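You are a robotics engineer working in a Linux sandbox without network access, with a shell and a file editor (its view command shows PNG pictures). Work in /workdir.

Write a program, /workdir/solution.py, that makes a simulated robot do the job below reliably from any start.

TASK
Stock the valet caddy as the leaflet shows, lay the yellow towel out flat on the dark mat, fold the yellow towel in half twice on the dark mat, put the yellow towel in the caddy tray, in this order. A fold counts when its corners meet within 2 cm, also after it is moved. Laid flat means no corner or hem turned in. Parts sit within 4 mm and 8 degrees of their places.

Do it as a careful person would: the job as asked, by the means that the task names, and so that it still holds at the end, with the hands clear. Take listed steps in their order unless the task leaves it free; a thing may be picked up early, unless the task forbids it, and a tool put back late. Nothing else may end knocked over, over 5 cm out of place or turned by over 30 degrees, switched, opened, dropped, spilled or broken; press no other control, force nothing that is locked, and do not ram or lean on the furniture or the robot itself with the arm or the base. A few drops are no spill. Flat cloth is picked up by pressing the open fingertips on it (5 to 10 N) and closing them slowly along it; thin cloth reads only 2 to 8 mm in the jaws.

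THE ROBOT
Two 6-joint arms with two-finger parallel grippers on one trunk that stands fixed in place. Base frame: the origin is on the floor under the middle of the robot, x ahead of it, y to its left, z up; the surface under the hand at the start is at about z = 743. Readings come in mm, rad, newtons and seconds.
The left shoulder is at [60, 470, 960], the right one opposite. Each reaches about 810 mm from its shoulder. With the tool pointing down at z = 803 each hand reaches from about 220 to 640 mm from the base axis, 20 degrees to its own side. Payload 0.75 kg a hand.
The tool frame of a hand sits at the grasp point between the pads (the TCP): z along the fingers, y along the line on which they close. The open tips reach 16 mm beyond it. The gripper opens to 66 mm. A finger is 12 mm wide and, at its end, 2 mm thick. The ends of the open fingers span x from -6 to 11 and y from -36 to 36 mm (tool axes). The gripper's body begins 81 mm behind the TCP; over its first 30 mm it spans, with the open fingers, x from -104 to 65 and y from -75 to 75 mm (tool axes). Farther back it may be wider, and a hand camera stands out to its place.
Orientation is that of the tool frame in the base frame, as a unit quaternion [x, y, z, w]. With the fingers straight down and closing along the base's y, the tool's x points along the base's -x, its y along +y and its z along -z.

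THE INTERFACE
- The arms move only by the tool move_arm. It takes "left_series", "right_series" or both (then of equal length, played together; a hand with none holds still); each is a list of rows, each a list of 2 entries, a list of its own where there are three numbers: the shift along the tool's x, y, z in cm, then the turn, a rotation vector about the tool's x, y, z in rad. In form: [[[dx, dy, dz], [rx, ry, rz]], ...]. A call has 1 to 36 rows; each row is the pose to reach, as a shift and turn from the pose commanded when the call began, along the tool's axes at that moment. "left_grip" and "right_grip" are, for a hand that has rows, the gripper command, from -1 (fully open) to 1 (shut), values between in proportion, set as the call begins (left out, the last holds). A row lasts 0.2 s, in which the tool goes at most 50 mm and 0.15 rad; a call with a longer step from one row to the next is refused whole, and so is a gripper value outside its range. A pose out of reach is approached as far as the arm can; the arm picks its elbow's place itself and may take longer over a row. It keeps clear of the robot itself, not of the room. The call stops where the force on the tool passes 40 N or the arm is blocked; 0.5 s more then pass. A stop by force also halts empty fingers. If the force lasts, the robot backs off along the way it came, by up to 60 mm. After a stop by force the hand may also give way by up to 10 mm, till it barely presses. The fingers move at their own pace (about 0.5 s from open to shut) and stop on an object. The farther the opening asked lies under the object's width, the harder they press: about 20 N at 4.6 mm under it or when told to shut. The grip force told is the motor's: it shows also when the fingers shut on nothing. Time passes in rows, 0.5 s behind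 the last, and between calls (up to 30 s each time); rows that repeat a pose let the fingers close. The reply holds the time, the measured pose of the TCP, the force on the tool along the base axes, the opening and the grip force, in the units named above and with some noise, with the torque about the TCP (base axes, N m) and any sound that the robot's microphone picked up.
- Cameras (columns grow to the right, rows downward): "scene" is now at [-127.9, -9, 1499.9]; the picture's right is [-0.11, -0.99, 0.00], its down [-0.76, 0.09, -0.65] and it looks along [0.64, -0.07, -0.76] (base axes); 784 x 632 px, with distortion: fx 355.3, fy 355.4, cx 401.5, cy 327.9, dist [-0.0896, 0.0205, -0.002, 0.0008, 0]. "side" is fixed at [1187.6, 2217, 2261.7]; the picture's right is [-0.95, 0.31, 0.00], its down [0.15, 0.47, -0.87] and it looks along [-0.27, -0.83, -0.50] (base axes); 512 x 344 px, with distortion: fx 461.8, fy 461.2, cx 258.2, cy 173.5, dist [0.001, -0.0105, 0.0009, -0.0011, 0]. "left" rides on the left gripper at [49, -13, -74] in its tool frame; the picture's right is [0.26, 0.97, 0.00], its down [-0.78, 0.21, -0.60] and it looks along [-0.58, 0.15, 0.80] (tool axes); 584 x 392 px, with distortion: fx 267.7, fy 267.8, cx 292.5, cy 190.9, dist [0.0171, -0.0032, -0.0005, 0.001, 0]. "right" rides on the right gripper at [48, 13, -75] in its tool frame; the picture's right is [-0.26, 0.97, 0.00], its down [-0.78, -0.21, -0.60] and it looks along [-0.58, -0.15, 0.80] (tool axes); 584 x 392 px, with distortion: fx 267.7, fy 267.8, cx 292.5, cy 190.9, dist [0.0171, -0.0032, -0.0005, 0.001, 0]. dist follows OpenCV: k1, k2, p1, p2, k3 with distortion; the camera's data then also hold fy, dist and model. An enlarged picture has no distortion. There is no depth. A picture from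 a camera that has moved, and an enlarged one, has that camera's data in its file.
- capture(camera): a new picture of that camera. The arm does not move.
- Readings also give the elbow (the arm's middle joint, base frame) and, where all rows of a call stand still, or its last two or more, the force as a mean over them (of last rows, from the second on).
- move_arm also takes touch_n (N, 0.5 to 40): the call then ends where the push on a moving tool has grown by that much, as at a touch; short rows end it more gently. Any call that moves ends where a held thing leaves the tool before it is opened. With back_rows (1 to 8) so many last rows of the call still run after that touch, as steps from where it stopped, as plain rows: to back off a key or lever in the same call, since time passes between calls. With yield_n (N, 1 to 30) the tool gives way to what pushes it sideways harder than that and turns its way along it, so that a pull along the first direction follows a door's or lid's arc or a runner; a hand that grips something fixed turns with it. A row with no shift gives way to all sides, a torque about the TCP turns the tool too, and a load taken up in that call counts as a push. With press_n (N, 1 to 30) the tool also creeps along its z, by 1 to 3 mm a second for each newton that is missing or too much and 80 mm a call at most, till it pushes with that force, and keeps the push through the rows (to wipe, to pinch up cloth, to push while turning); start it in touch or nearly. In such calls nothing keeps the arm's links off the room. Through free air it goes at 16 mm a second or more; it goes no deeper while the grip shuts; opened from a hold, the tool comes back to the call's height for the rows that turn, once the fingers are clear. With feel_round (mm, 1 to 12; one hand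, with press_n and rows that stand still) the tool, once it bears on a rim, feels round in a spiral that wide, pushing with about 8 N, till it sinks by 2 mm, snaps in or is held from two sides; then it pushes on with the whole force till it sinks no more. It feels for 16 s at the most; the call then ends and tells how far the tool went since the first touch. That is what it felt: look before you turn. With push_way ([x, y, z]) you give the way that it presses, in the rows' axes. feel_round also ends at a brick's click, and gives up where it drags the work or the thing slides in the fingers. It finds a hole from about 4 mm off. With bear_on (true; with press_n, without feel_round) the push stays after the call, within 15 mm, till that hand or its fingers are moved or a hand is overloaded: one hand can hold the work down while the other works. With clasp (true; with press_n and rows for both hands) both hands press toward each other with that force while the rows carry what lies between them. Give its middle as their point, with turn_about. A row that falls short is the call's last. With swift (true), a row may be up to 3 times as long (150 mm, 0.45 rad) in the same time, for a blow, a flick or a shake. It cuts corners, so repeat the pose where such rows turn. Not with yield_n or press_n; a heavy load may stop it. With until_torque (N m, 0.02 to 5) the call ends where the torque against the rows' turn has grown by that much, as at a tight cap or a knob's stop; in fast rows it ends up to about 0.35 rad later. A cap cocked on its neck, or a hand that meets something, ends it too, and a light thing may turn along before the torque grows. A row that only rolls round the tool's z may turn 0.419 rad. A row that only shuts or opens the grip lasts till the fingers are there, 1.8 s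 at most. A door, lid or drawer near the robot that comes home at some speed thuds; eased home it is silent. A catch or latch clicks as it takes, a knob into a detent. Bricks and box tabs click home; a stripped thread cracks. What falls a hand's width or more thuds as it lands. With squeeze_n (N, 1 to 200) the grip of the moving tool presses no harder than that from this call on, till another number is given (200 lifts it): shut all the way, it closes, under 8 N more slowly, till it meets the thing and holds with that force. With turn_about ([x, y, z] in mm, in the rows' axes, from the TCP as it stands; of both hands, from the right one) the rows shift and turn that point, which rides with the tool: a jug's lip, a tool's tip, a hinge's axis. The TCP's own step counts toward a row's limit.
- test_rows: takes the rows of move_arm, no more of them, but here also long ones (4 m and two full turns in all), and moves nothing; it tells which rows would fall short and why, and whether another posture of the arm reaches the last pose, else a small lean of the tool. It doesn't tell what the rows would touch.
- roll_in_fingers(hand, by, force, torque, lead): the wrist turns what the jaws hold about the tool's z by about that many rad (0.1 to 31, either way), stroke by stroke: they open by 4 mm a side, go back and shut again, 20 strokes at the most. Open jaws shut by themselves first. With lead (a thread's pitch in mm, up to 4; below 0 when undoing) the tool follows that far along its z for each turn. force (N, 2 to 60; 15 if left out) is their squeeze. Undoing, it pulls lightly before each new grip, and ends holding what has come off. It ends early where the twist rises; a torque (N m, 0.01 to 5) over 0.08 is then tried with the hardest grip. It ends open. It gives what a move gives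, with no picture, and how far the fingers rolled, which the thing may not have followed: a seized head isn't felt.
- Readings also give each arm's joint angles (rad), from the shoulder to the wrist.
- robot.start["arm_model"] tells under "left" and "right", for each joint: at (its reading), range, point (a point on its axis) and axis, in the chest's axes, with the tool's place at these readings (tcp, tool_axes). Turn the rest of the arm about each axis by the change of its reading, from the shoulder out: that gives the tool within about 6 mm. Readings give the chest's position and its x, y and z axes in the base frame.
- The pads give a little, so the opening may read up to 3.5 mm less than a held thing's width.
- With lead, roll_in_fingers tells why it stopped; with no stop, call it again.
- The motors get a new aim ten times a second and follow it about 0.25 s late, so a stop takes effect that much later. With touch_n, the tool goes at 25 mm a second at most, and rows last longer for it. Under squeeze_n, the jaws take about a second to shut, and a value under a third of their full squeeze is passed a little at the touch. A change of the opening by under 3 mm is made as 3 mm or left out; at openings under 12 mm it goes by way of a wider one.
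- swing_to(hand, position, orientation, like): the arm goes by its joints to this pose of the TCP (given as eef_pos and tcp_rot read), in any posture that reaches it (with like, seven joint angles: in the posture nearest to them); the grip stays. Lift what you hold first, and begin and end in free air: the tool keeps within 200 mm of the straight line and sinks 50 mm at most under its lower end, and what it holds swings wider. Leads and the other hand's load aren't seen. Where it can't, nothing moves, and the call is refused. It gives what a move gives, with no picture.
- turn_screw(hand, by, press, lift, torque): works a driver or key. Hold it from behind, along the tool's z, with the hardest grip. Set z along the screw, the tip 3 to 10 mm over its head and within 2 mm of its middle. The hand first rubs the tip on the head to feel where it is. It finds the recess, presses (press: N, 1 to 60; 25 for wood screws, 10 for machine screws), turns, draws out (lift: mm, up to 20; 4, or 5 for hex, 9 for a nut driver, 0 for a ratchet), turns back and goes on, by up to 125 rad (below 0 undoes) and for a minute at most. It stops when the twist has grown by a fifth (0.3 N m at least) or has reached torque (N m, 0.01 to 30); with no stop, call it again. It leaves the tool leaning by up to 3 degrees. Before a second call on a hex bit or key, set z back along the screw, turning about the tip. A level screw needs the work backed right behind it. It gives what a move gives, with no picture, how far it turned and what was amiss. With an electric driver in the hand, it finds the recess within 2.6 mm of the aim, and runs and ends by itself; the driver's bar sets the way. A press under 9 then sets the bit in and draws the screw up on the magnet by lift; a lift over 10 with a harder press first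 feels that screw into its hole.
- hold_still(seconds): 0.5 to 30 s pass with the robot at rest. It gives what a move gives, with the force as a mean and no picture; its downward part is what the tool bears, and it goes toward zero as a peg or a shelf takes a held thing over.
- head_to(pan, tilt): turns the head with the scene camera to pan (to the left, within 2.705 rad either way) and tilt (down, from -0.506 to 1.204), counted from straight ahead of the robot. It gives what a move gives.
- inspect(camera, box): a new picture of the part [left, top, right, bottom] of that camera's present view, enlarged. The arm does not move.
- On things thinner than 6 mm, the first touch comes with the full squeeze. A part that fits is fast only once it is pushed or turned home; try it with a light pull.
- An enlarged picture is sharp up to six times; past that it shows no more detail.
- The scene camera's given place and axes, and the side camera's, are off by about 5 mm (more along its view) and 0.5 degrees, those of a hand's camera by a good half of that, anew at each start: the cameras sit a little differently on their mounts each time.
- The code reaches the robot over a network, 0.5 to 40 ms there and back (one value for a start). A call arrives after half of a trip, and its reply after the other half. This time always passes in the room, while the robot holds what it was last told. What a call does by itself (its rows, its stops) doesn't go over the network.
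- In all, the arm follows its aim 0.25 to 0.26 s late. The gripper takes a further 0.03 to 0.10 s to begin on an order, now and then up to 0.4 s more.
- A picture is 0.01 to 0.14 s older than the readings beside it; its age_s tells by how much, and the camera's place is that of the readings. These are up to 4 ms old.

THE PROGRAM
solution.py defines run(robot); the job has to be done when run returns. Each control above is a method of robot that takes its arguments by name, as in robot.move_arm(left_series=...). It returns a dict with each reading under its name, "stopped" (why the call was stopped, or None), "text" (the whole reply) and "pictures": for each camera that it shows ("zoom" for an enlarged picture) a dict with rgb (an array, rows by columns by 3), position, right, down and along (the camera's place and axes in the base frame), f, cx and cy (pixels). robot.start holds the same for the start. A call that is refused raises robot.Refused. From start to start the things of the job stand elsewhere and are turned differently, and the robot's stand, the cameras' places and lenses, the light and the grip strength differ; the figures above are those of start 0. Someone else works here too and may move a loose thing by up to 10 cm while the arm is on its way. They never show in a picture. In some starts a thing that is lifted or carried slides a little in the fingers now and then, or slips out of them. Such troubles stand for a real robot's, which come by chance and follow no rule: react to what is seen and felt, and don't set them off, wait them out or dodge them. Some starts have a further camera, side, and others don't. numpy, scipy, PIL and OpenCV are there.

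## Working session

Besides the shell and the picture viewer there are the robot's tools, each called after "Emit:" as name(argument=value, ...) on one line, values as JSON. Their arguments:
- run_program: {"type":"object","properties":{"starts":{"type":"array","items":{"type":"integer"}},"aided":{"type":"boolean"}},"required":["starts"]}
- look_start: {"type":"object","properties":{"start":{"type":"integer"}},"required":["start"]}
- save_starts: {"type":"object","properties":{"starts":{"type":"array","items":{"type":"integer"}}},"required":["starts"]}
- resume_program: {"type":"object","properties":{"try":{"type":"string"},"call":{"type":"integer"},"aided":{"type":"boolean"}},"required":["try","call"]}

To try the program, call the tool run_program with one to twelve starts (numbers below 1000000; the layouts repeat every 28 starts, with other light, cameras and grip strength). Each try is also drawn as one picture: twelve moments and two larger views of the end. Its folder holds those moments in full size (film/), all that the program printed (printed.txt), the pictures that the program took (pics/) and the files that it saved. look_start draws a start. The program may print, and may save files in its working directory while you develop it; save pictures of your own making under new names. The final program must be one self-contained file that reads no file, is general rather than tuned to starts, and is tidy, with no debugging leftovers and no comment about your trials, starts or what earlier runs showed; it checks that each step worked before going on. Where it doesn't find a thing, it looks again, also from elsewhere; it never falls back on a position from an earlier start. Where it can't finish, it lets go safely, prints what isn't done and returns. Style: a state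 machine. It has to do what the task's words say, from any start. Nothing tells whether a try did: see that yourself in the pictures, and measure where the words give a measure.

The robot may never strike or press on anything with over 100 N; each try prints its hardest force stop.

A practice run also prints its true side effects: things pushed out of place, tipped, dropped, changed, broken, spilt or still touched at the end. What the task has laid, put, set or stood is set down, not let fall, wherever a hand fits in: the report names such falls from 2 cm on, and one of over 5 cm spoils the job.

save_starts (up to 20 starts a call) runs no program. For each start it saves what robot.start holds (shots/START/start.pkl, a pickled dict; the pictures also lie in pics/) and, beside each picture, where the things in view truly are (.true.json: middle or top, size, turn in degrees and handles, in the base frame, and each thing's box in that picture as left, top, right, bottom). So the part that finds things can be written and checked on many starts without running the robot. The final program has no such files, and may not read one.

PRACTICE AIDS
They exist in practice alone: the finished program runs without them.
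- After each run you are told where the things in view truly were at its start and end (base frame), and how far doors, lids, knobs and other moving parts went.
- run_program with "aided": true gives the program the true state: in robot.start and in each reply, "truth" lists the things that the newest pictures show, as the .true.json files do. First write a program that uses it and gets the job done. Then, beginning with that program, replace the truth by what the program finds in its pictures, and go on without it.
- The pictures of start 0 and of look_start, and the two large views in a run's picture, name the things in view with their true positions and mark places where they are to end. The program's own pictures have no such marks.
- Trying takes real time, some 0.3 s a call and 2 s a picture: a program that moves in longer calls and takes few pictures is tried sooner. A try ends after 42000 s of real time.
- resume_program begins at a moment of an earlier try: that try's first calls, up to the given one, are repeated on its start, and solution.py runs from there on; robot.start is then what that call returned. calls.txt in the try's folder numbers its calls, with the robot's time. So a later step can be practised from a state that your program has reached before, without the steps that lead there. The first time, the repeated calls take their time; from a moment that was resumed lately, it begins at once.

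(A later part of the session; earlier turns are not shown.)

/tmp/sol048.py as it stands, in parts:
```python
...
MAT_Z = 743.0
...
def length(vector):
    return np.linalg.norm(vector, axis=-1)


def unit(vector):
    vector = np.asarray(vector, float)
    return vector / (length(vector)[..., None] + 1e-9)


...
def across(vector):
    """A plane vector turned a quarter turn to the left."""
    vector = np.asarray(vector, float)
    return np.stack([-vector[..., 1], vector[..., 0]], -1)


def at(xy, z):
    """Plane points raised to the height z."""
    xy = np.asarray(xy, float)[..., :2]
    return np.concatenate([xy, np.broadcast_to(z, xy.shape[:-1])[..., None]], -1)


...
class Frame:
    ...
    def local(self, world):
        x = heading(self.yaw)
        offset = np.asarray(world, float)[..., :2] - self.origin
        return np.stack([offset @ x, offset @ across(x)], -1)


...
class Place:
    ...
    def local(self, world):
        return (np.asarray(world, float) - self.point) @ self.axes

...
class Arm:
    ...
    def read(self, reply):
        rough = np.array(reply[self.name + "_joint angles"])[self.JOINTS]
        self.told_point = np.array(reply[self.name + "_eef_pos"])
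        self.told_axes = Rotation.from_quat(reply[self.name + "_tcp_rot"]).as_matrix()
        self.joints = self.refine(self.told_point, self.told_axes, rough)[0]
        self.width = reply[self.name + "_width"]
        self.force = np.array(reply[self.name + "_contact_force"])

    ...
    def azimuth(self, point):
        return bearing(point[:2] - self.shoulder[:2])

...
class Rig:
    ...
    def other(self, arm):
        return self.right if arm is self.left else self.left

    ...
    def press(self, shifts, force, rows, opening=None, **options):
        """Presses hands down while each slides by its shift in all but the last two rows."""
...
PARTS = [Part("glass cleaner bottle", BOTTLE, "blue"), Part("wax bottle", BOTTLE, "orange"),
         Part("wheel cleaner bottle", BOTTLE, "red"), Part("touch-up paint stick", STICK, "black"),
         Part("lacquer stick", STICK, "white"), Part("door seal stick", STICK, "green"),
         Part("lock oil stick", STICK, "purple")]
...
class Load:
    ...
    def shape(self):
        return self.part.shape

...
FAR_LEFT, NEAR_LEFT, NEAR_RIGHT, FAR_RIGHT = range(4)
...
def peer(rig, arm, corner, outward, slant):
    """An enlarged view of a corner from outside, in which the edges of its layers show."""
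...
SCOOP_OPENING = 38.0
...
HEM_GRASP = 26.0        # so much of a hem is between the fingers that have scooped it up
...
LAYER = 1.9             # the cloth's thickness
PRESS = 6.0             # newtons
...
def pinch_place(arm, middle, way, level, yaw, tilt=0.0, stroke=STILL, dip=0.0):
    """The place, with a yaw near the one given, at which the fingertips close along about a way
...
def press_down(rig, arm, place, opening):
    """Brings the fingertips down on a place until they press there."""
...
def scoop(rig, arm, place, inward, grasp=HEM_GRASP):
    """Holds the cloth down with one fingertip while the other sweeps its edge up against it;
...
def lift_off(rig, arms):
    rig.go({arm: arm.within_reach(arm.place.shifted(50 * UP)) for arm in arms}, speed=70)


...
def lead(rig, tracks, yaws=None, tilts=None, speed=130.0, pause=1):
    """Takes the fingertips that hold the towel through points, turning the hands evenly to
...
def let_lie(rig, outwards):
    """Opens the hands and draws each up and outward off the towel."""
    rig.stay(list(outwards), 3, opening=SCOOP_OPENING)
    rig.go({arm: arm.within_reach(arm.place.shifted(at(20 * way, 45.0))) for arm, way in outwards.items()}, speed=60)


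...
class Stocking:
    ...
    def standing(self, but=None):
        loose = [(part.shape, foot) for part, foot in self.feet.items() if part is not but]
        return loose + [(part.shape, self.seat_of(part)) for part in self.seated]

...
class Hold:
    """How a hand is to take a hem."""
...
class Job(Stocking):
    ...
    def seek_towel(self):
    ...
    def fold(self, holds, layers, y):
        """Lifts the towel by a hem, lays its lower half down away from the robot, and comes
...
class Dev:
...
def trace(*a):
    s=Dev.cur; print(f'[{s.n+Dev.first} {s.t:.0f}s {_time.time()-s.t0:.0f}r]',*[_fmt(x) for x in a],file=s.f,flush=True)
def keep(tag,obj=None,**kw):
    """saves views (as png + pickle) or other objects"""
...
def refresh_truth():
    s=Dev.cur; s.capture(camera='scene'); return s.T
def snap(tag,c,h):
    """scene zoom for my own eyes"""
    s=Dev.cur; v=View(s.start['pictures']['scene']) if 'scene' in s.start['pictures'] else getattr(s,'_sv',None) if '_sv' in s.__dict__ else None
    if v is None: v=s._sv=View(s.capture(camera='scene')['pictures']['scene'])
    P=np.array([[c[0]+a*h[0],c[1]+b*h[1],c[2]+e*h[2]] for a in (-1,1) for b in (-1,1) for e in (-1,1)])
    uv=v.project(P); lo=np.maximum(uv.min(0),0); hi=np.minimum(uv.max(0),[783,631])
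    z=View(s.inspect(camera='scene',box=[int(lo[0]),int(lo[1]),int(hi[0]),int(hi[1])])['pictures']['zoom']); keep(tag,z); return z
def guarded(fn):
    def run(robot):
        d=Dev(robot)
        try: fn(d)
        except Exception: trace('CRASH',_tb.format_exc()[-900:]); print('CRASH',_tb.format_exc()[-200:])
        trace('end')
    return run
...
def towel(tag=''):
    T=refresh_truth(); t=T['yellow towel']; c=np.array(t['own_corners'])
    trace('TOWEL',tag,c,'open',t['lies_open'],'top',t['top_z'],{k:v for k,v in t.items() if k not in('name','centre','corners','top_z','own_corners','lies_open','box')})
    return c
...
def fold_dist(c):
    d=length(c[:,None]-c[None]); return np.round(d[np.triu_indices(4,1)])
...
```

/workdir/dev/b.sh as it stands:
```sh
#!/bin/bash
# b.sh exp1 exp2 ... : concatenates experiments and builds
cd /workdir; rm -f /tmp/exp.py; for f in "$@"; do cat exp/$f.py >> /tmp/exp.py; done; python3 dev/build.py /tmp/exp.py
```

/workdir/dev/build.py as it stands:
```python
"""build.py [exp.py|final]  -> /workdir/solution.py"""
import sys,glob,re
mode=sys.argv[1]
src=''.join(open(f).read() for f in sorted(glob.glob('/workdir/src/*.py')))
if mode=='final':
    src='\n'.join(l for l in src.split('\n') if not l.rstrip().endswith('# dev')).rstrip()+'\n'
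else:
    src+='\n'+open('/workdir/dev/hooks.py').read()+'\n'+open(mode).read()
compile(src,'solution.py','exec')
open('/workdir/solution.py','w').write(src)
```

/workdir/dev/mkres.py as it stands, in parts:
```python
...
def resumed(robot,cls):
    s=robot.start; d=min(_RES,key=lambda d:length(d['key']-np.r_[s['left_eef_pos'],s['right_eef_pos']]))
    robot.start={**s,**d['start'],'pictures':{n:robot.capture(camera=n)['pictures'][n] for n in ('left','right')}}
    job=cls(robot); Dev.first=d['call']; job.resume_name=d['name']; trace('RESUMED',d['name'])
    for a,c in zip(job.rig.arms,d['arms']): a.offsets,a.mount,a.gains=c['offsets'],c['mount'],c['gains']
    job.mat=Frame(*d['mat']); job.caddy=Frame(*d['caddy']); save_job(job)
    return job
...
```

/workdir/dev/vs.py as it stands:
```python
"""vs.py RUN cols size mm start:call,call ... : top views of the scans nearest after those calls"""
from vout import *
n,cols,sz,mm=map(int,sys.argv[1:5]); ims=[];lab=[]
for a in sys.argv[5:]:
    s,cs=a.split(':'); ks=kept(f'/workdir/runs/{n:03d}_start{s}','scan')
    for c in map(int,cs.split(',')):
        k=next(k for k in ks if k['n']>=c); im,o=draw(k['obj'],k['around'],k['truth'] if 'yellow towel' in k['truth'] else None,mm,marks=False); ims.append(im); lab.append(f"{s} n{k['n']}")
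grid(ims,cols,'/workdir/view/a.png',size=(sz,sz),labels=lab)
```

Emit:
resume_program(try="048_start121", call=24, aided=true)

```text
start 121: the program ran to its end; ended at 44 s after 1 calls; force stops 0; side effects: none; picture: runs/050_start121/film.png
truly, at the start (base frame, mm): valet caddy middle [474.0, -373.0, 760.0], turned -56.0 degrees; glass cleaner bottle middle [313.0, 474.0, 800.0], turned -174.0 degrees; wax bottle middle [374.0, 313.0, 800.0], turned -97.0 degrees; wheel cleaner bottle middle [336.0, 559.0, 800.0], turned -101.0 degrees; touch-up paint stick middle [274.0, 347.0, 782.0], turned -16.0 degrees; lacquer stick middle [297.0, 295.0, 782.0], turned -86.0 degrees; door seal stick middle [486.0, 538.0, 782.0], turned -131.0 degrees; lock oil stick middle [337.0, 399.0, 782.0], turned 142.0 degrees; yellow towel middle [581.0, 369.0, 763.0], its own corners [[580.0, 399.0, 741.0], [660.0, 349.0, 741.0], [656.0, 371.0, 770.0], [440.0, 388.0, 743.0]], 24% lying open; dark mat top [435.0, 40.0, 743.0], turned -90.0 degrees; caddy tray top [425.0, -406.0, 744.0], turned -56.0 degrees
truly, at the end (base frame, mm): valet caddy middle [474.0, -373.0, 760.0], turned -56.0 degrees; glass cleaner bottle middle [313.0, 474.0, 800.0], turned -174.0 degrees; wax bottle middle [374.0, 313.0, 800.0], turned -97.0 degrees; wheel cleaner bottle middle [336.0, 559.0, 800.0], turned -101.0 degrees; touch-up paint stick middle [274.0, 347.0, 782.0], turned -16.0 degrees; lacquer stick middle [297.0, 295.0, 782.0], turned -86.0 degrees; door seal stick middle [486.0, 538.0, 782.0], turned -131.0 degrees; lock oil stick middle [337.0, 399.0, 782.0], turned 142.0 degrees; yellow towel middle [581.0, 369.0, 763.0], its own corners [[580.0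, 399.0, 741.0], [660.0, 349.0, 741.0], [656.0, 371.0, 770.0], [440.0, 388.0, 743.0]], 24% lying open; dark mat top [435.0, 40.0, 743.0], turned -90.0 degrees; caddy tray top [425.0, -406.0, 744.0], turned -56.0 degrees
11:05:25 1.3
```

```bash
cd /workdir; cp /tmp/sol048.py solution.py; grep -m1 -E "^\[(3[0-9]|4[0-9]) " runs/048_start113/log.txt; sed -n 24,25p runs/048_start113/calls.txt | cut -c1-100
```

```text
[36 63s 77r] cal [432.6,-54.0] 17.28 0.14
24 43.4 s move_arm
25 43.4 s capture
```

```bash
cd /workdir; cat > solution.py <<'E'
import time
def run(robot):
    t=time.time(); robot.hold_still(seconds=1); print(time.strftime('%H:%M:%S',time.gmtime(t)), round(time.time()-t,1))
E
tail -2 runs/050_start121/calls.txt
```

```text
24 42.9 s move_arm
25 44.4 s hold_still
```

Emit:
resume_program(try="050_start121", call=25, aided=true)

```text
start 121: the program ran to its end; ended at 46 s after 1 calls; force stops 0; side effects: none; picture: runs/051_start121/film.png
truly, at the start (base frame, mm): valet caddy middle [474.0, -373.0, 760.0], turned -56.0 degrees; glass cleaner bottle middle [313.0, 474.0, 800.0], turned -174.0 degrees; wax bottle middle [374.0, 313.0, 800.0], turned -97.0 degrees; wheel cleaner bottle middle [336.0, 559.0, 800.0], turned -101.0 degrees; touch-up paint stick middle [274.0, 347.0, 782.0], turned -16.0 degrees; lacquer stick middle [297.0, 295.0, 782.0], turned -86.0 degrees; door seal stick middle [486.0, 538.0, 782.0], turned -131.0 degrees; lock oil stick middle [337.0, 399.0, 782.0], turned 142.0 degrees; yellow towel middle [581.0, 369.0, 763.0], its own corners [[580.0, 399.0, 741.0], [660.0, 349.0, 741.0], [656.0, 371.0, 770.0], [440.0, 388.0, 743.0]], 24% lying open; dark mat top [435.0, 40.0, 743.0], turned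 -90.0 degrees; caddy tray top [425.0, -406.0, 744.0], turned -56.0 degrees
truly, at the end (base frame, mm): valet caddy middle [474.0, -373.0, 760.0], turned -56.0 degrees; glass cleaner bottle middle [313.0, 474.0, 800.0], turned -174.0 degrees; wax bottle middle [374.0, 313.0, 800.0], turned -97.0 degrees; wheel cleaner bottle middle [336.0, 559.0, 800.0], turned -101.0 degrees; touch-up paint stick middle [274.0, 347.0, 782.0], turned -16.0 degrees; lacquer stick middle [297.0, 295.0, 782.0], turned -86.0 degrees; door seal stick middle [486.0, 538.0, 782.0], turned -131.0 degrees; lock oil stick middle [337.0, 399.0, 782.0], turned 142.0 degrees; yellow towel middle [581.0, 369.0, 763.0], its own corners [[580.0, 399.0, 741.0], [660.0, 349.0, 741.0], [656.0, 371.0, 770.0], [440.0, 388.0, 743.0]], 24% lying open; dark mat top [435.0, 40.0, 743.0], turned -90.0 degrees; caddy tray top [425.0, -406.0, 744.0], turned -56.0 degrees
11:06:02 1.3
```

```bash
cd /workdir; cp /tmp/sol048.py solution.py
```

```text
(no output)
```

```bash
cd /workdir; wc -c exp/{c1,c2,cl,cm,s1,s2,s3,s4,s5,s6,s7,s8,t1,t2,tw}.py | head -20; for f in s3 s5 s7; do echo "--- $f"; cut -c1-190 exp/$f.py | head -24; done; python3 dev/tl.py 047 25 | cut -c1-260 | tail -8; grep -E "== FOLD|== STOW" runs/047_start25/log.txt
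```

```text
 1738 exp/c1.py
 4395 exp/c2.py
 1671 exp/cl.py
 2204 exp/cm.py
  735 exp/s1.py
 1066 exp/s2.py
 2596 exp/s3.py
  753 exp/s4.py
  939 exp/s5.py
 2941 exp/s6.py
 1579 exp/s7.py
  774 exp/s8.py
 1327 exp/t1.py
 3250 exp/t2.py
   80 exp/tw.py
26048 total
--- s3
def box_of(o):
    c,(w,h),a=cv2.minAreaRect(o.border.astype(np.float32)); a=math.radians(a)
    if abs(wrap(2*a))>math.pi/2: w,h,a=h,w,a+math.pi/2
    return Frame(np.array(c),wrap(2*a)/2),np.array([w,h])
def place_at(arm,p,axis,level,yaw0):
    return min(pinch_places(arm,p,axis,level,0,2*PINCH_GAP),key=lambda q:abs(q.yaw-yaw0))
def main(robot):
    job=resumed(robot,Job); rig=job.rig; L,R=rig.arms; OP=48.; S=318.
    X=np.array([1.,0]); Y=ALONG_Y
    o=scan(rig,rig.arms,np.array([390.,5])); ks=sorted(o.corners()[:2],key=lambda k:-k.point[1])
    for arm,k in zip(rig.arms,ks):
        hem,side=sorted(k.ways,key=lambda w:-abs(w[1]))
        pinch(rig,arm,min(pinch_places(arm,k.point+14*side,hem,CLOTH_Z,0,OP),key=lambda q:abs(q.yaw)),OP)
    drop=S-14; top=MAT_Z+drop+15; w=span(rig)-6; end=np.array([245+drop,0.]); start=end-[drop+35,0]
    mid=(L.place.tip+R.place.tip)/2; ln={a:np.array([0.6,0]) for a in rig.arms}
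    lead(rig,abreast(rig,[at(mid[:2]-[90,0],top-90),at(start+[60,0],top)],w),{L:0.,R:0.},leans=ln); w=stretch(rig,S)
    lead(rig,abreast(rig,[at(start,top)],w),pause=3,leans=ln); towel('hang'); scene(job.mat,'p_hang',900.,(200,300,160))
    lead(rig,abreast(rig,laying(start,end,drop),w),speed=110); towel('laid'); trace(L.place.tip,R.place.tip)
    let_lie(rig,{L:Y,R:-Y}); o=scan(rig,rig.arms,np.array([400.,0])); towel('flat'); F,sz=box_of(o); trace('box',F.origin,F.yaw,sz,o.area); save_job(job)
    # fold 1
    for arm in rig.arms: pinch(rig,arm,place_at(arm,F.world([0,arm.side*(sz[1]/2-22)]),heading(F.yaw),CLOTH_Z,-arm.side*1.57),OP)
    drop=sz[0]/2-OP/2; top=MAT_Z+drop+15; w=span(rig)-2; mid=(L.place.tip+R.place.tip)/2
    start=np.array([290.,0]); end=start+[drop+30,0]
    lead(rig,abreast(rig,[at(mid[:2],top),at(start,top)],w),pause=3,speed=100); towel('hangf1'); scene(job.mat,'p_hang',830.,(200,250,100))
--- s5
def main(robot):
    job=resumed(robot,Job); rig=job.rig; L,R=rig.arms; rig.rest(L)
    def trial(arm,p,force,op,rows=7):
        pl=place_at(arm,np.array(p,float),Y,CLOTH_Z+1.5,0.)
        press_down(rig,arm,pl,op); rig.press(arm,force,rows=10); trace('hard',arm.place.tip-pl.tip,arm.force)
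        for o in np.linspace(op,0,4)[1:]: rig.press(arm,force,rows=4,opening=float(o),squeeze_n=200)
        rig.press(arm,force,rows=3); trace('closed',arm.place.tip-pl.tip,arm.width)
        rig.go({arm:arm.place.with_tip(at(arm.place.tip,MAT_Z+35))},speed=50,pause=1); jaws(rig,arm); towel('up'); trace('w',arm.width)
        snap('p_hang',at(np.array(p,float),760),(70,90,30))
        rig.go({arm:arm.place.with_tip(at(arm.place.tip,MAT_Z+6))},speed=50); rig.stay([arm],3,opening=op); rig.go({arm:arm.place.shifted(50*UP)},speed=80)
    trial(R,[322,-105],14,56.)
    trial(R,[335,55],26,56.)
    view(rig,R,[385,-10],'end')
run=guarded(main)
--- s7
def main(robot):
    job=resumed(robot,Job); rig=job.rig; L,R=rig.arms; OP=48.; Dev.jaws=True
    rig.rest(L); closeup(rig,R,[258,-50,752],1.57,[0,0.3]); closeup(rig,R,[258,-50,752],2.9,[-0.3,0.1])
    xm=402.; ye=-85.; ys=72.
    A=place_at(L,np.array([xm-3,ys-20]),X,CLOTH_Z+1.5,-1.57,0.55); B=place_at(R,np.array([xm,ye+20]),X,CLOTH_Z+3,1.57,0.55)
    press_down(rig,L,A,OP); press_down(rig,R,B,OP); jaws(rig,R)
    rig.press(R,PRESS,rows=8,shift=40*Y); trace('peeled',R.place.tip); jaws(rig,R)
    rig.go({R:R.place.shifted(16*UP)},speed=50); B=B.shifted(at(12*Y,0.))
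    rig.go({R:B.shifted(12*UP)},speed=50,pause=2); jaws(rig,R); rig.move({R:R.place.with_tip(B.tip+3*UP)},speed=40,pause=2)
    rig.press(R,PRESS,rows=8); trace('B',R.place.tip-B.tip,R.force); jaws(rig,R); towel('peeled')
    for a in (R,L): rig.press(a,PRESS,rows=7,opening=0.,squeeze_n=18); trace('closed',a.place.tip,a.width)
    jaws(rig,R); jaws(rig,L)
    drop=155-24; top=MAT_Z+drop+25; w=span(rig); mid=(L.place.tip+R.place.tip)/2; ln={L:-0.55*Y,R:0.55*Y}
    start=np.array([305.,0]); end=start+[drop+35,0]
    lead(rig,abreast(rig,[at(mid[:2],top),at(start,top)],w),pause=3,speed=90,leans=ln); towel('hangf2'); scene(job.mat,'p_hang',830.,(150,150,100))
    lead(rig,abreast(rig,laying(start,end,drop),w),speed=80,leans={a:ln[a]-0.3*X for a in rig.arms}); towel('laid'); trace(L.place.tip,R.place.tip)
    let_lie(rig,{L:X+Y,R:X-Y}); o=scan(rig,rig.arms,np.array([390.,0]),330); c=towel('fold2'); F,sz=box_of(o); trace('box',F.origin,F.yaw,sz,o.area,fold_dist(c)); save_job(job)
run=guarded(main)
489:FIND_TOWEL open 0.96 top 757 z[750,757,746,744] M-0.03 [-9.1,-0.3,-12.3,-6.7] rag 13.66 area 0.99 499:SMOOTH 
538:FIND_TOWEL open 0.95 top 757 z[750,757,744,744] M-0.02 [-5.4,-12.5,-17.1,0.3] rag 13.71 area 0.98 M-0.02 [-5.4,-12.5,-17.1,0.3] rag 13.71 area 0.98 550:SPREAD 
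584:FIND_TOWEL open 0.99 top 763 z[755,763,745,744] M0 [-3.1,-1.3,-8.2,0.5] rag 6.46 area 1.02 590:SMOOTH 
629:FIND_TOWEL open 0.98 top 755 z[749,755,745,744] M-0.01 [-2.8,-1.6,-8,-5] rag 6.16 area 1.01 M-0.01 [-2.8,-1.6,-8,-5] rag 6.16 area 1.01 
641:FOLD_ONCE FOLD hung [301,432,291,291,418,319] 280.92 [28.6,-25.1] [28.4,24.2] FOLD rough [296,297,27,7,313,314] M0.01 [0.7,16.6,-6.2,-4.2] rag 23.57 area 0.53 FOLD1 [296,297,27,7,313,314] 
692:FOLD_AGAIN FOLD hung [290,302,26,18,299,310] 102.44 [28.2,-28.7] [29.4,27.3] FOLD rough [23,30,9,16,15,25] M0.03 [5.1,-3.5,-7.8,2.9] rag 9.77 area 0.27 M-0.02 [6.4,16.9,-5.2,2.6] rag 22.40 area 0.28 FOLD2 [13,10,14,14,9,18] 
760:STOW VARIANT stow 0 FOLD held [8,24,14,25,7,30] 2.70 FOLD hung [7,22,254,25,251,276] 2.70 FOLD in [5,24,161,26,157,157] 784:CHECK_TRAY TRAY [[-65.8,-66],[-66.6,-57],[-71.3,-74.3],[-0.6,76.6]] [9,17,157,23,149,167] M-0.75 [-17,72.7,-43.3,21.3] rag 27.69 are
793:FIND_TOWEL open 0.22 top 796 z[747,746,761,745]
[641 1043s 1668r] == FOLD_ONCE
[692 1119s 1848r] == FOLD_AGAIN
[760 1228s 2129r] == STOW
```

```bash
cd /workdir; cat > dev/fe.py <<'E'
"""fe.py RUN... : corner offsets at the stages of the folds"""
import sys,glob,re,ast,numpy as np
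for run in sys.argv[1:]:
  for f in sorted(glob.glob(f'/workdir/runs/{run}*/log.txt')):
    st=None;line=''
    for l in open(f):
        m=re.search(r'\] == (\w+)',l)
        if m:
            if line: print(f.split('/')[-2].replace('start',''),st,line)
            st=m[1];line=''
        m=re.search(r'TOWEL (\w+) (\[\[.*?\]\])',l)
        if m and st in('FOLD_ONCE','FOLD_AGAIN'):
            c=np.array(ast.literal_eval(m[2])).astype(int); tag=m[1]
            if tag=='hangf': o=np.argsort(c[:,2]); lo,hi=o[:2],o[2:]; seen=set()
            if tag in('placed','rough','fold1','fold2') and tag not in seen:
                seen.add(tag)
                if st=='FOLD_ONCE':
                    lo=lo[np.argsort(-c[lo,1])];hi=hi[np.argsort(-c[hi,1])]
                    line+=f' |{tag[:2]} w{c[lo[0],1]-c[lo[1],1]} '+' '.join(f'({c[h,0]-c[w,0]},{c[h,1]-c[w,1]} z{c[h,2]-744}/{c[w,2]-744})' for h,w in zip(hi,lo))
                else:
                    m0=c[lo].mean(0).astype(int); line+=f' |{tag[:2]} '+' '.join(f'({c[i,0]-m0[0]},{c[i,1]-m0[1]},{c[i,2]-744})' for i in [*lo,*hi])
    if line: print(f.split('/')[-2].replace('start',''),st,line)
E
python3 dev/fe.py 044 046 047 048
```

```text
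Traceback (most recent call last):
  File "/workdir/dev/fe.py", line 15, in <module>
    if tag in('placed','rough','fold1','fold2') and tag not in seen:
                                                               ^^^^
NameError: name 'seen' is not defined
```

```bash
cd /workdir; sed -i "s/if tag=='hangf'/if tag.startswith('hang')/" dev/fe.py; python3 dev/fe.py 046 047 048
```

```text
Traceback (most recent call last):
  File "/workdir/dev/fe.py", line 15, in <module>
    if tag in('placed','rough','fold1','fold2') and tag not in seen:
                                                               ^^^^
NameError: name 'seen' is not defined
```

```bash
cd /workdir; sed -i "s/st=m\[1\];line=''/st=m[1];line='';seen=None/; s/ and tag not in seen/ and seen is not None and tag not in seen/" dev/fe.py; python3 dev/fe.py 046 047 048; grep -h -o "TOWEL [a-z0-9]*" runs/046_*/log.txt | sort | uniq -c | tr '\n' ' '
```

```text
047_12 FOLD_ONCE  |pl w298 (12,-13 z16/0) (45,-20 z19/2) |ro w298 (7,-13 z8/0) (38,-23 z0/2) |fo w301 (7,-14 z6/0) (39,-17 z0/1)
047_19 FOLD_ONCE  |pl w312 (16,-19 z7/0) (30,-24 z15/0) |ro w312 (2,-23 z2/0) (23,-21 z2/0) |fo w312 (2,-23 z2/0) (23,-21 z2/0)
047_20 FOLD_ONCE  |pl w309 (24,-8 z18/0) (21,-9 z16/13) |ro w309 (6,-6 z6/0) (1,-7 z9/13) |fo w309 (1,-7 z2/0) (5,-7 z4/11)
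047_20 FOLD_AGAIN  |pl (-18,46,-5) (19,-46,1) (77,69,20) (34,-29,33) |ro (-18,45,-5) (19,-46,0) (83,68,19) (8,-36,-2) |fo (-18,45,-5) (18,-46,0) (84,68,18) (10,-40,-3)
047_22 FOLD_ONCE  |pl w300 (-6,9 z15/0) (13,3 z13/6) |ro w301 (-8,9 z12/0) (6,5 z8/1)
047_25 FOLD_ONCE  |pl w296 (14,12 z7/0) (2,-7 z8/0) |ro w296 (21,17 z1/0) (-4,-1 z6/0) |fo w296 (21,17 z1/0) (-4,-1 z6/0)
047_25 FOLD_AGAIN  |pl (5,0,2) (-4,1,6) (23,-8,11) (22,-23,22) |ro (5,0,1) (-4,1,2) (17,-8,5) (14,-14,20) |fo (7,-3,0) (-6,3,0) (6,6,2) (-5,6,10)
047_3 FOLD_ONCE  |pl w312 (30,-15 z9/0) (-24,3 z14/0) |ro w312 (20,-9 z6/0) (-38,6 z4/0)
047_4 FOLD_ONCE  |pl w305 (25,-15 z1/0) (9,-3 z25/0) |ro w305 (14,-6 z3/0) (-11,-1 z13/0) |fo w307 (15,0 z3/0) (-14,2 z8/0)
047_5 FOLD_ONCE  |pl w310 (25,1 z20/0) (20,-5 z15/0) |ro w310 (9,-3 z10/0) (23,-7 z2/0) |fo w310 (9,-3 z10/0) (23,-7 z2/0)
047_5 FOLD_AGAIN  |pl (-1,155,0) (1,-155,0) (20,-160,2) (10,149,11) |ro (-1,155,0) (1,-155,0) (20,-160,2) (10,149,11)
047_6 FOLD_ONCE  |pl w309 (10,2 z13/3) (11,7 z13/13) |ro w310 (8,3 z7/0) (4,12 z5/6) |fo w310 (8,3 z7/0) (4,12 z5/6)
047_9 FOLD_ONCE  |pl w312 (-8,8 z7/0) (29,13 z31/0) |ro w312 (-14,8 z1/0) (19,11 z16/0)
047_9 FOLD_ONCE  |pl w309 (31,-8 z23/9) (10,11 z14/10) |ro w309 (11,-5 z13/9) (0,7 z7/3) |fo w309 (11,-5 z13/9) (0,7 z7/3)
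048_113 FOLD_ONCE  |pl w313 (12,-7 z8/14) (23,6 z6/1) |ro w313 (8,-3 z3/14) (20,2 z2/0) |fo w315 (10,-6 z3/10) (10,5 z2/0)
048_121 FOLD_ONCE  |pl w316 (26,-16 z26/0) (18,12 z9/1) |ro w316 (11,-11 z8/0) (14,7 z3/1) |fo w316 (16,-15 z7/0) (8,3 z3/1)
048_124 FOLD_ONCE  |pl w312 (19,-13 z8/0) (23,12 z20/0) |ro w312 (22,-8 z2/0) (8,10 z13/0) |fo w313 (14,-3 z6/0) (9,12 z8/0)
      7 TOWEL drawn       4 TOWEL fold1       1 TOWEL fold2      13 TOWEL hang1      28 TOWEL hang2       1 TOWEL hang3       1 TOWEL held3       1 TOWEL in      23 TOWEL kite      28 TOWEL laid2       5 TOWEL placed       5 TOWEL rough      51 TOWEL scan       8 TOWEL scooped       1 TOWEL tray      13 TOWEL triangle 
```

```bash
cd /workdir/dev; cat vj.py; python3 vj.py 3 533 400 048 113:peer 121:peer 124:peer
```

```text
"""vj.py cols w h run start:tag:idx,.. ..."""
from vout import *
cols,w,h=map(int,sys.argv[1:4]); ims=[];lab=[]; n=int(sys.argv[4])
for a in sys.argv[5:]:
    s,t,*sel=a.split(':')
    for r in runs(n):
        if s!='all' and r.split('start')[-1] not in s.split(','): continue
        ks=[k for tt in t.split(',') for k in kept(r,tt)]; ks.sort(key=lambda k:k['n'])
        if sel and '-' in sel[0][1:] and ',' not in sel[0]: lo,hi=map(int,sel[0].split('-')); ks=[k for k in ks if lo<=k['n']<=hi]
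        elif sel: ks=[ks[int(i)] for i in sel[0].split(',') if -len(ks)<=int(i)<len(ks)]
        for k in ks: ims.append(k['obj'].rgb); lab.append(r.split('start')[-1]+' '+str(k['n']))
grid(ims,cols,'/workdir/view/a.png',size=(w,h),labels=lab)
```

View /workdir/view/a.png

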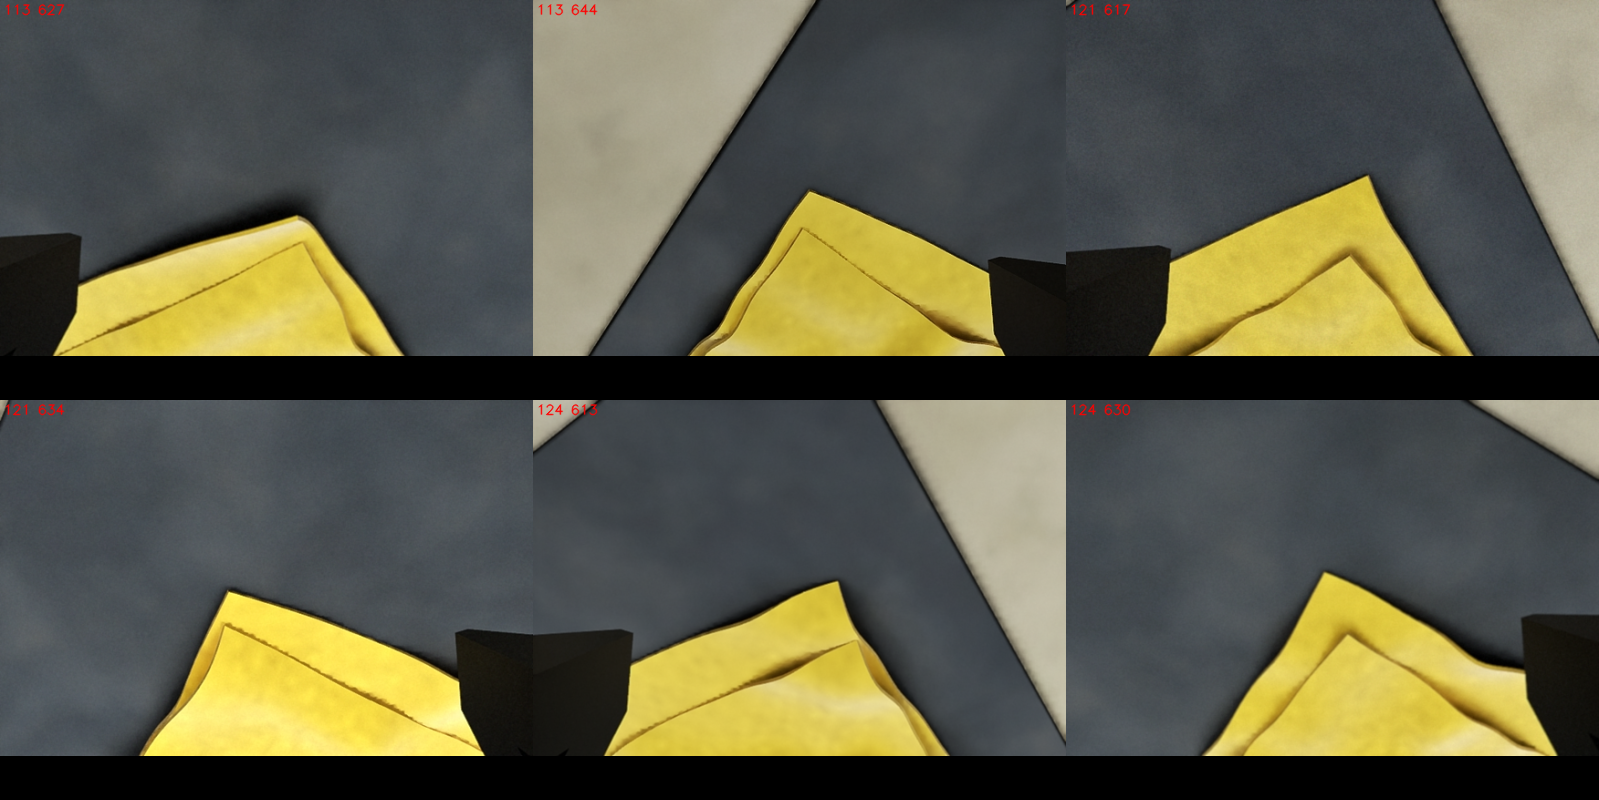

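```bash
cd /workdir; for s in 121 124; do awk '/== FOLD_ONCE/,/FOLD rough/' runs/048_start$s/log.txt | grep -E "scooped|lower|placed|tips|drawn|rough|hangf" | grep -v "FOLD" | cut -c17-200; grep -B8 -m1 "== FOLD_ONCE" runs/048_start$s/log.txt | grep TOWEL | cut -c17-140; echo; done
```

```text
   scooped [299.8,159.6] [0.77,3.5] 9.10
   scooped [308.3,-105.1] [0.94,1.48] 2.40
 TOWEL hangf [[273.0,215.0,769.0],[284.0,-96.0,781.0],[278.0,-81.0,1066.0],[279.0,214.0,1082.0]] open 0.10 top 1082.00 {}
 TOWEL drawn [[304.0,214.0,744.0],[317.0,-102.0,744.0],[481.0,-81.0,866.0],[481.0,218.0,884.0]] open 0.62 top 884.00 {}
   lower left [310.0,229.3] [298.0,210.2]
   lower right [310.0,-92.3] [305.1,-101.5]
   placed [-0.95,0.67,-2.17] [-1.1,-1.7,-5.5]
   placed [-0.57,0.91,1.43] [-0.06,0.64,1.68]
 TOWEL placed [[304.0,214.0,744.0],[316.0,-102.0,745.0],[334.0,-90.0,753.0],[330.0,198.0,770.0]] open 0.50 top 770.00 {}
 tips [331.2,184.9,753.2] [338.2,-75.1,753.5] [0.0,0.0] [0.01,0.0] [9.10,2.40] 0.00
 TOWEL rough [[304.0,214.0,744.0],[316.0,-102.0,745.0],[330.0,-95.0,747.0],[315.0,203.0,752.0]] open 0.50 top 763.00 {}
 TOWEL undragged [[624.0,168.0,749.0],[596.0,-146.0,744.0],[407.0,-116.0,745.0],[329.0,186.0,745.0]] open 0.85 top 761.00 {}
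 == FIND_TOWEL
 TOWEL scan [[589.0,191.0,751.0],[592.0,-125.0,744.0],[288.0,-123.0,745.0],[274.0,185.0,745.0]] open 0.97 top 755.00 {}

   scooped [299.9,106.5] [-2.14,1.94] 2.20
   scooped [285.4,-162.4] [-0.86,-3.65] 1.80
 TOWEL hangf [[279.0,118.0,788.0],[292.0,-190.0,766.0],[280.0,-206.0,1076.0],[280.0,94.0,1067.0]] open 0.10 top 1079.00 {}
 TOWEL drawn [[301.0,116.0,744.0],[288.0,-193.0,744.0],[480.0,-205.0,879.0],[484.0,92.0,867.0]] open 0.65 top 880.00 {}
   lower left [310.0,107.6] [287.0,119.9]
   lower right [310.0,-220.9] [278.1,-195.0]
   placed [-2.4,2.14,-4.73] [-0.88,-0.59,-0.35]
   placed [-0.4,0.93,0.2] [-1.72,-1.49,0.26]
 TOWEL placed [[301.0,119.0,744.0],[286.0,-193.0,744.0],[309.0,-181.0,764.0],[320.0,106.0,752.0]] open 0.50 top 768.00 {}
 tips [320.3,94.9,752.0] [309.8,-168.7,752.1] [0.0,0.0] [0.0,-0.01] [2.20,1.80] 0.00
 TOWEL rough [[301.0,119.0,744.0],[287.0,-193.0,744.0],[295.0,-183.0,757.0],[323.0,111.0,746.0]] open 0.50 top 767.00 {}
 TOWEL undragged [[610.0,123.0,756.0],[609.0,-185.0,756.0],[321.0,-187.0,744.0],[327.0,124.0,743.0]] open 0.91 top 756.00 {}
 == FIND_TOWEL
 TOWEL scan [[582.0,111.0,755.0],[567.0,-197.0,756.0],[261.0,-188.0,744.0],[274.0,128.0,744.0]] open 0.99 top 756.00 {}
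```

```bash
cd /workdir; cat > exp/x.py <<'E'
def begin(robot):
    job=resumed(robot,Job); T=refresh_truth()
    job.layout={p:job.caddy.local(T[p.name]['centre']) for p in PARTS}; job.seated=list(PARTS)
    for a in job.rig.arms: a.obstacles=job.standing()
    job.left_at=np.array(T['yellow towel']['centre'][:2]); job.towel=True; job.cycle=0
    return job,job.rig,*job.rig.arms
def VARIANT(job): return 0
def corners_now(tag=''): return towel(tag)
def peek(rig,arm,corner,outward,slant=0.6,tag='peer'):
    try:
        v=peer(rig,arm,corner[:2],outward,slant); refresh_truth(); keep(tag,v,p=corner[:2],outward=outward)
    except Trouble as t: trace('no peek',t)
def drag_spot(rig,arm,spot,shift,level,force=PRESS,way=None):
    way=unit(shift) if way is None else way
    place=pinch_place(arm,spot,way,level,arm.azimuth(spot),stroke=shift)
    press_down(rig,arm,place,0.0); a=arm.place.tip
    rig.press({arm:shift},force,rows=3+int(length(shift)/8)); trace('DRAG',spot,shift,'landed',a,'went',arm.place.tip-a)
    rest=shift-(arm.place.tip-a)[:2]
    if length(rest)>2: rig.press({arm:rest},force,rows=3); trace('   more',arm.place.tip-a)
    lift_off(rig,[arm])
E
cat > dev/x.sh <<'E'
#!/bin/bash
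# x.sh RUN CALL exp : builds a resumed experiment
cd /workdir/dev; python3 mkres.py $1:$2; cd ..; dev/b.sh res x $3; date
E
chmod +x dev/x.sh
cat > exp/x1.py <<'E'
def main(robot):
    job,rig,L,R=begin(robot); Dev.jaws=True
    c0=towel('begin'); top=np.argsort(c0[:,0])[:2]; low=np.argsort(c0[:,0])[2:]
    top=top[np.argsort(-c0[top,1])]; low=low[np.argsort(-c0[low,1])]
    job.seek_towel()
    job.fold({L: Hold(NEAR_LEFT, math.pi / 2,inset=15.), R: Hold(NEAR_RIGHT, -math.pi / 2,inset=15.)}, 1, 60.)
    for arm,t,l in zip(rig.arms,top,low):
        rig.rest(rig.other(arm)); out=unit(np.array([-1.,arm.side]))
        for i in range(3):
            c=towel('n'); err=(c[l]-c[t]); trace('ERR',arm.name,err); peek(rig,arm,c[l],out)
            if length(err[:2])<4 or i==2: break
            drag_spot(rig,arm,c[t,:2]-16*out,err[:2],MAT_Z+3,way=out)
    for a in rig.arms: rig.rest(a)
    towel('end')
run=guarded(main)
E
dev/x.sh 047_start25 641 x1; python3 -c "import ast;ast.parse(open('solution.py').read())"
```

```text
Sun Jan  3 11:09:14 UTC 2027
```

Emit:
resume_program(try="047_start25", call=641, aided=true)

```text
start 25: the program ran to its end; ended at 1235 s after 135 calls; force stops 0; side effects: none; picture: runs/052_start25/film.png
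truly, at the start (base frame, mm): valet caddy middle [513.0, -365.0, 760.0], turned -12.0 degrees; glass cleaner bottle middle [269.0, 479.0, 800.0], turned -76.0 degrees; wax bottle middle [342.0, 296.0, 800.0], turned -97.0 degrees; wheel cleaner bottle middle [330.0, 376.0, 800.0], turned -14.0 degrees; touch-up paint stick middle [415.0, 500.0, 782.0], turned -47.0 degrees; lacquer stick middle [256.0, 340.0, 782.0], turned -54.0 degrees; door seal stick middle [331.0, 453.0, 782.0], turned 34.0 degrees; lock oil stick middle [273.0, 421.0, 782.0], turned -161.0 degrees; yellow towel middle [552.0, 447.0, 755.0], its own corners [[557.0, 467.0, 741.0], [617.0, 397.0, 741.0], [540.0, 395.0, 753.0], [470.0, 579.0, 741.0]], 29% lying open; dark mat top [435.0, 40.0, 743.0], turned -90.0 degrees; caddy tray top [501.0, -423.0, 744.0], turned -12.0 degrees
truly, at the end (base frame, mm): valet caddy middle [513.0, -365.0, 760.0], turned -12.0 degrees; glass cleaner bottle middle [471.0, -227.0, 808.0], turned -130.0 degrees; wax bottle middle [539.0, -241.0, 808.0], turned 67.0 degrees; wheel cleaner bottle middle [606.0, -255.0, 808.0], turned -84.0 degrees; touch-up paint stick middle [452.0, -284.0, 790.0], turned -146.0 degrees; lacquer stick middle [502.0, -293.0, 790.0], turned 38.0 degrees; door seal stick middle [552.0, -303.0, 790.0], turned -10.0 degrees; lock oil stick middle [602.0, -313.0, 790.0], turned 176.0 degrees; yellow towel middle [379.0, 54.0, 746.0], its own corners [[307.0, 210.0, 744.0], [315.0, -86.0, 744.0], [301.0, -97.0, 750.0], [305.0, 208.0, 744.0]], 49% lying open; dark mat top [435.0, 40.0, 743.0], turned -90.0 degrees; caddy tray top [501.0, -423.0, 744.0], turned -12.0 degrees
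```

```bash
cd /workdir; cat > dev/l.sh <<'E'
#!/bin/bash
# l.sh [pattern] : the newest run's log
d=$(ls -d /workdir/runs/* | tail -1); basename $d; grep -E "${1:-TOWEL|ERR|DRAG|more|CRASH|TROUBLE|!|Error|scooped|FOLD|TRAY|] end}" $d/log.txt | sed -E 's/^\[([0-9]+) [0-9]+s ([0-9]+)r\]/\1 \2r/; s/\.0([],])/\1/g; s/ \{\}$//' | cut -c1-${2:-170}
E
chmod +x dev/l.sh; dev/l.sh
```

```text
052_start25
645 2r TOWEL begin [[576,200,749],[564,-104,755],[262,-108,745],[263,207,744]] open 0.98 top 755.00
665 53r   scooped [288.2,195.4] [-0.41,2.68] 2.40
674 96r   scooped [287.8,-92.2] [-0.09,-2.25] 2.40
678 121r TOWEL hangf [[286,215,772],[299,-91,777],[280,-99,1065],[281,216,1064]] open 0.07 top 1077.00
678 121r FOLD hung [306,430,292,289,421,315] 291.70 [29.2,-15.6] [28.8,14.9] [2.40,2.40]
682 141r TOWEL drawn [[308,210,744],[316,-87,744],[479,-103,868],[485,213,868]] open 0.60 top 881.00
689 170r TOWEL placed [[307,210,744],[316,-87,744],[332,-100,753],[334,208,753]] open 0.51 top 765.00
702 201r TOWEL rough [[307,210,744],[316,-87,744],[325,-101,746],[329,210,746]] open 0.51 top 759.00
702 201r FOLD rough [297,312,22,17,297,311]
704 205r TOWEL n [[307,210,744],[316,-87,744],[325,-101,746],[329,210,746]] open 0.51 top 759.00
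704 205r ERR left [-22,0,-2]
716 246r DRAG [340.3,198.7] [-22,0] landed [339.9,198.2,746.3] went [-13.4,0,-0.3]
717 250r    more [-22,-0.2,-0.1]
719 255r TOWEL n [[307,210,744],[316,-87,744],[326,-104,745],[300,208,744]] open 0.49 top 759.00
719 255r ERR left [7,2,0]
731 291r DRAG [311.3,196.7] [7,2] landed [313.3,195.3,746.1] went [5.8,-0.1,0.2]
732 295r    more [5.8,-0.1,0.2]
734 300r TOWEL n [[307,210,744],[316,-87,744],[326,-104,745],[305,208,744]] open 0.49 top 759.00
734 300r ERR left [2,2,0]
740 309r TOWEL n [[307,210,744],[316,-87,744],[326,-104,745],[305,208,744]] open 0.49 top 759.00
740 309r ERR right [-10,17,-1]
752 350r DRAG [337.3,-92.7] [-10,17] landed [337.5,-92.8,746.3] went [-6.9,10.7,0.4]
753 356r    more [-9.6,17.8,0.4]
755 362r TOWEL n [[307,210,744],[315,-86,744],[312,-101,749],[305,208,744]] open 0.49 top 761.00
755 362r ERR right [3,15,-5]
767 405r DRAG [323.3,-89.7] [3,15] landed [325.5,-87.7,746.7] went [3.4,8.4,-0.2]
768 410r    more [4.1,15.1,-0.4]
770 415r TOWEL n [[307,210,744],[315,-86,744],[301,-97,750],[305,208,744]] open 0.49 top 759.00
770 415r ERR right [14,11,-6]
776 425r TOWEL end [[307,210,744],[315,-86,744],[301,-97,750],[305,208,744]] open 0.49 top 759.00
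776 425r end
```

```bash
cd /workdir/dev; python3 vj.py 3 500 335 052 25:peer; cp ../view/a.png ../view/b.png; python3 vs.py 052 2 500 440 25:0,50; python3 - <<'E'
import cv2,numpy as np
a=cv2.imread('/workdir/view/a.png');b=cv2.imread('/workdir/view/b.png')
o=np.zeros((a.shape[0]+b.shape[0],b.shape[1],3),np.uint8);o[:b.shape[0]]=b;o[b.shape[0]:,:a.shape[1]]=a;cv2.imwrite('/workdir/view/a.png',o)
E
```

```text
(no output)
```

View /workdir/view/a.png

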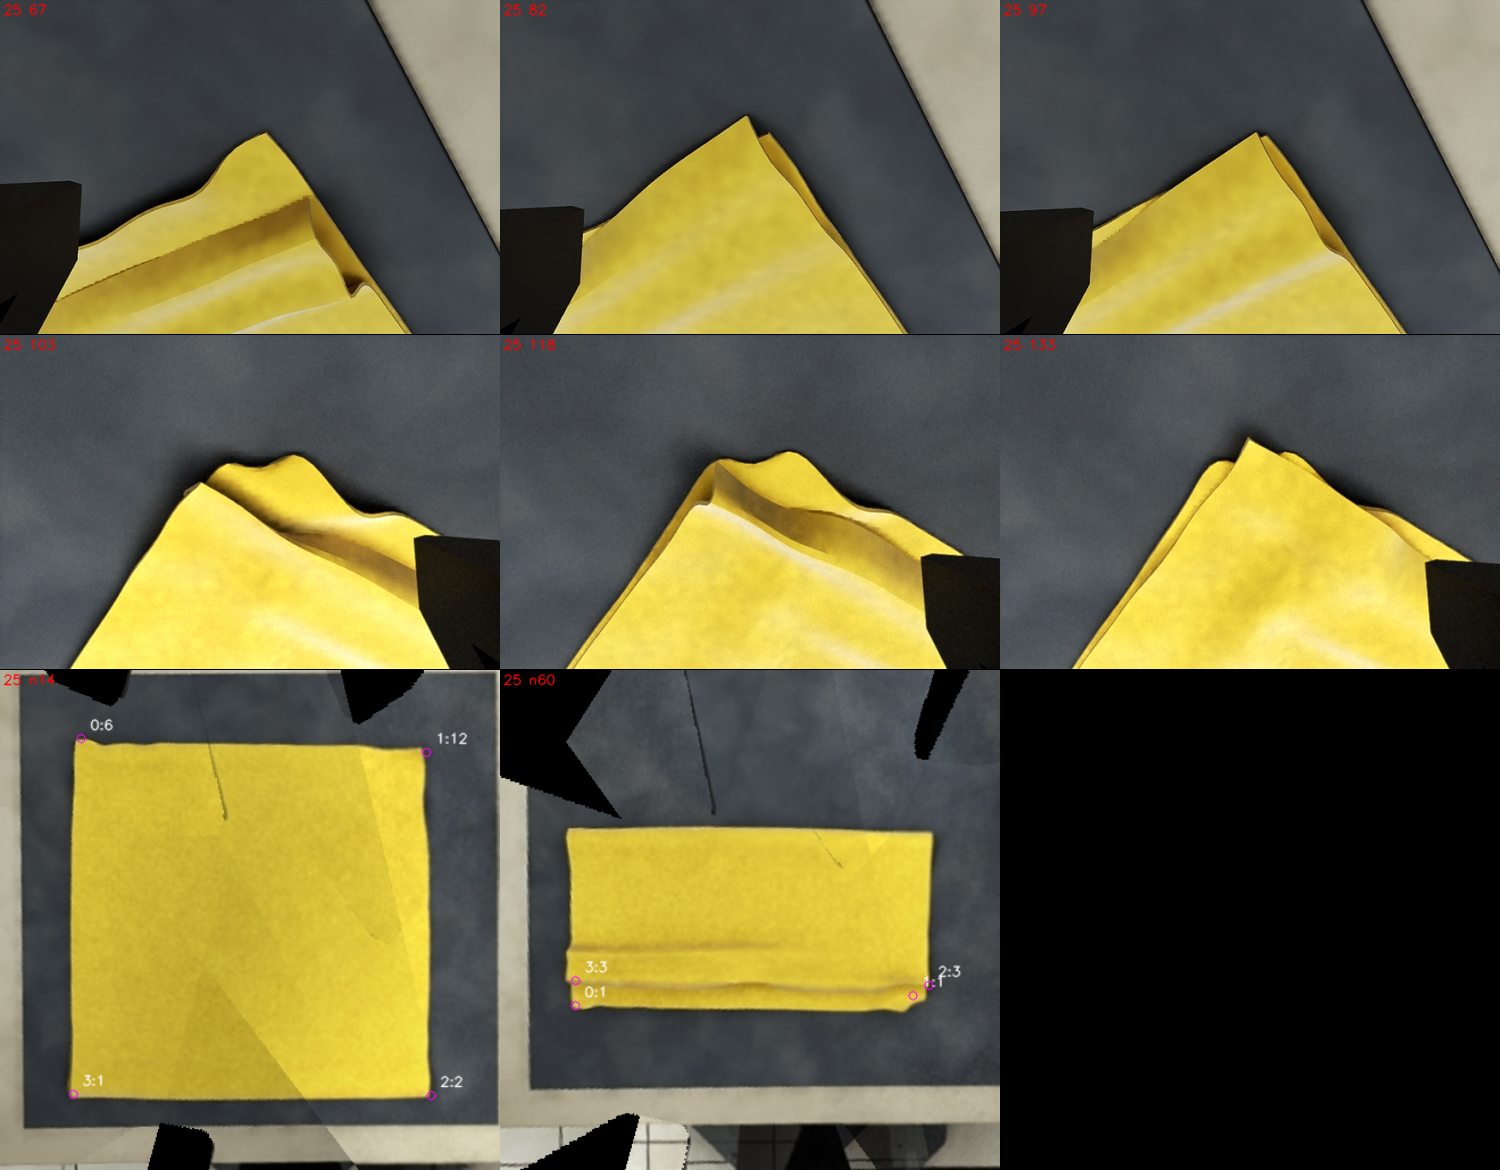

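```bash
cd /workdir; cat >> exp/x.py <<'E'
def scoop2(rig,arm,held,inward,layers,yaw,grasp=HEM_GRASP,step=None,tilt=0.):
    step=1.65*layers-0.9 if step is None else step
    middle = held - (grasp + SCOOP_OPENING - HEM_GRASP) / 2 * inward
    place=pinch_place(arm, middle, inward, MAT_Z + layers * LAYER / 2, yaw, tilt, held - middle, dip=step / (grasp + 6))
    trace('place',place.yaw,place.lean)
    return scoop(rig,arm,place,inward,grasp)
def top_view(job,tag='end'):
    for a in job.rig.arms: job.rig.rest(a)
    c=towel(tag); trace('FOLD',fold_dist(c)); T=Dev.cur.T['yellow towel']; snap('p',at(np.array(T['centre']),750.),(120,120,20))
E
cat > exp/x2.py <<'E'
INSET=72.
def main(robot):
    job,rig,L,R=begin(robot); arm=L
    c=towel('begin'); A=c[3,:2]; B=np.array([305.,-103]); inward=unit(B-A); side=across(inward)
    held=scoop2(rig,arm,A+26*inward+INSET*side,inward,2,0.)
    goal=B-26*inward+INSET*side; mid=(held+goal)/2; r=length(goal-held)/2
    pts=[at(mid-r*math.cos(t)*inward,MAT_Z+10+0.85*r*math.sin(t)) for t in np.linspace(0,math.pi,9)[1:]]
    lead(rig,{arm:pts[:4]},speed=110); towel('apex'); snap('p',at(mid,800.),(110,150,70))
    lead(rig,{arm:pts[4:6]},speed=110); towel('135'); snap('p',at(mid,800.)-[0,60,0],(110,150,70))
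    lead(rig,{arm:pts[6:]},speed=80,pause=2); towel('placed'); trace('tip',arm.place.tip,goal); snap('p',at(mid,770.)-[0,80,0],(110,120,40))
    let_lie(rig,{arm:inward}); top_view(job)
run=guarded(main)
E
dev/x.sh 052_start25 776 x2
```

```text
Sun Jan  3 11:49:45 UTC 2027
```

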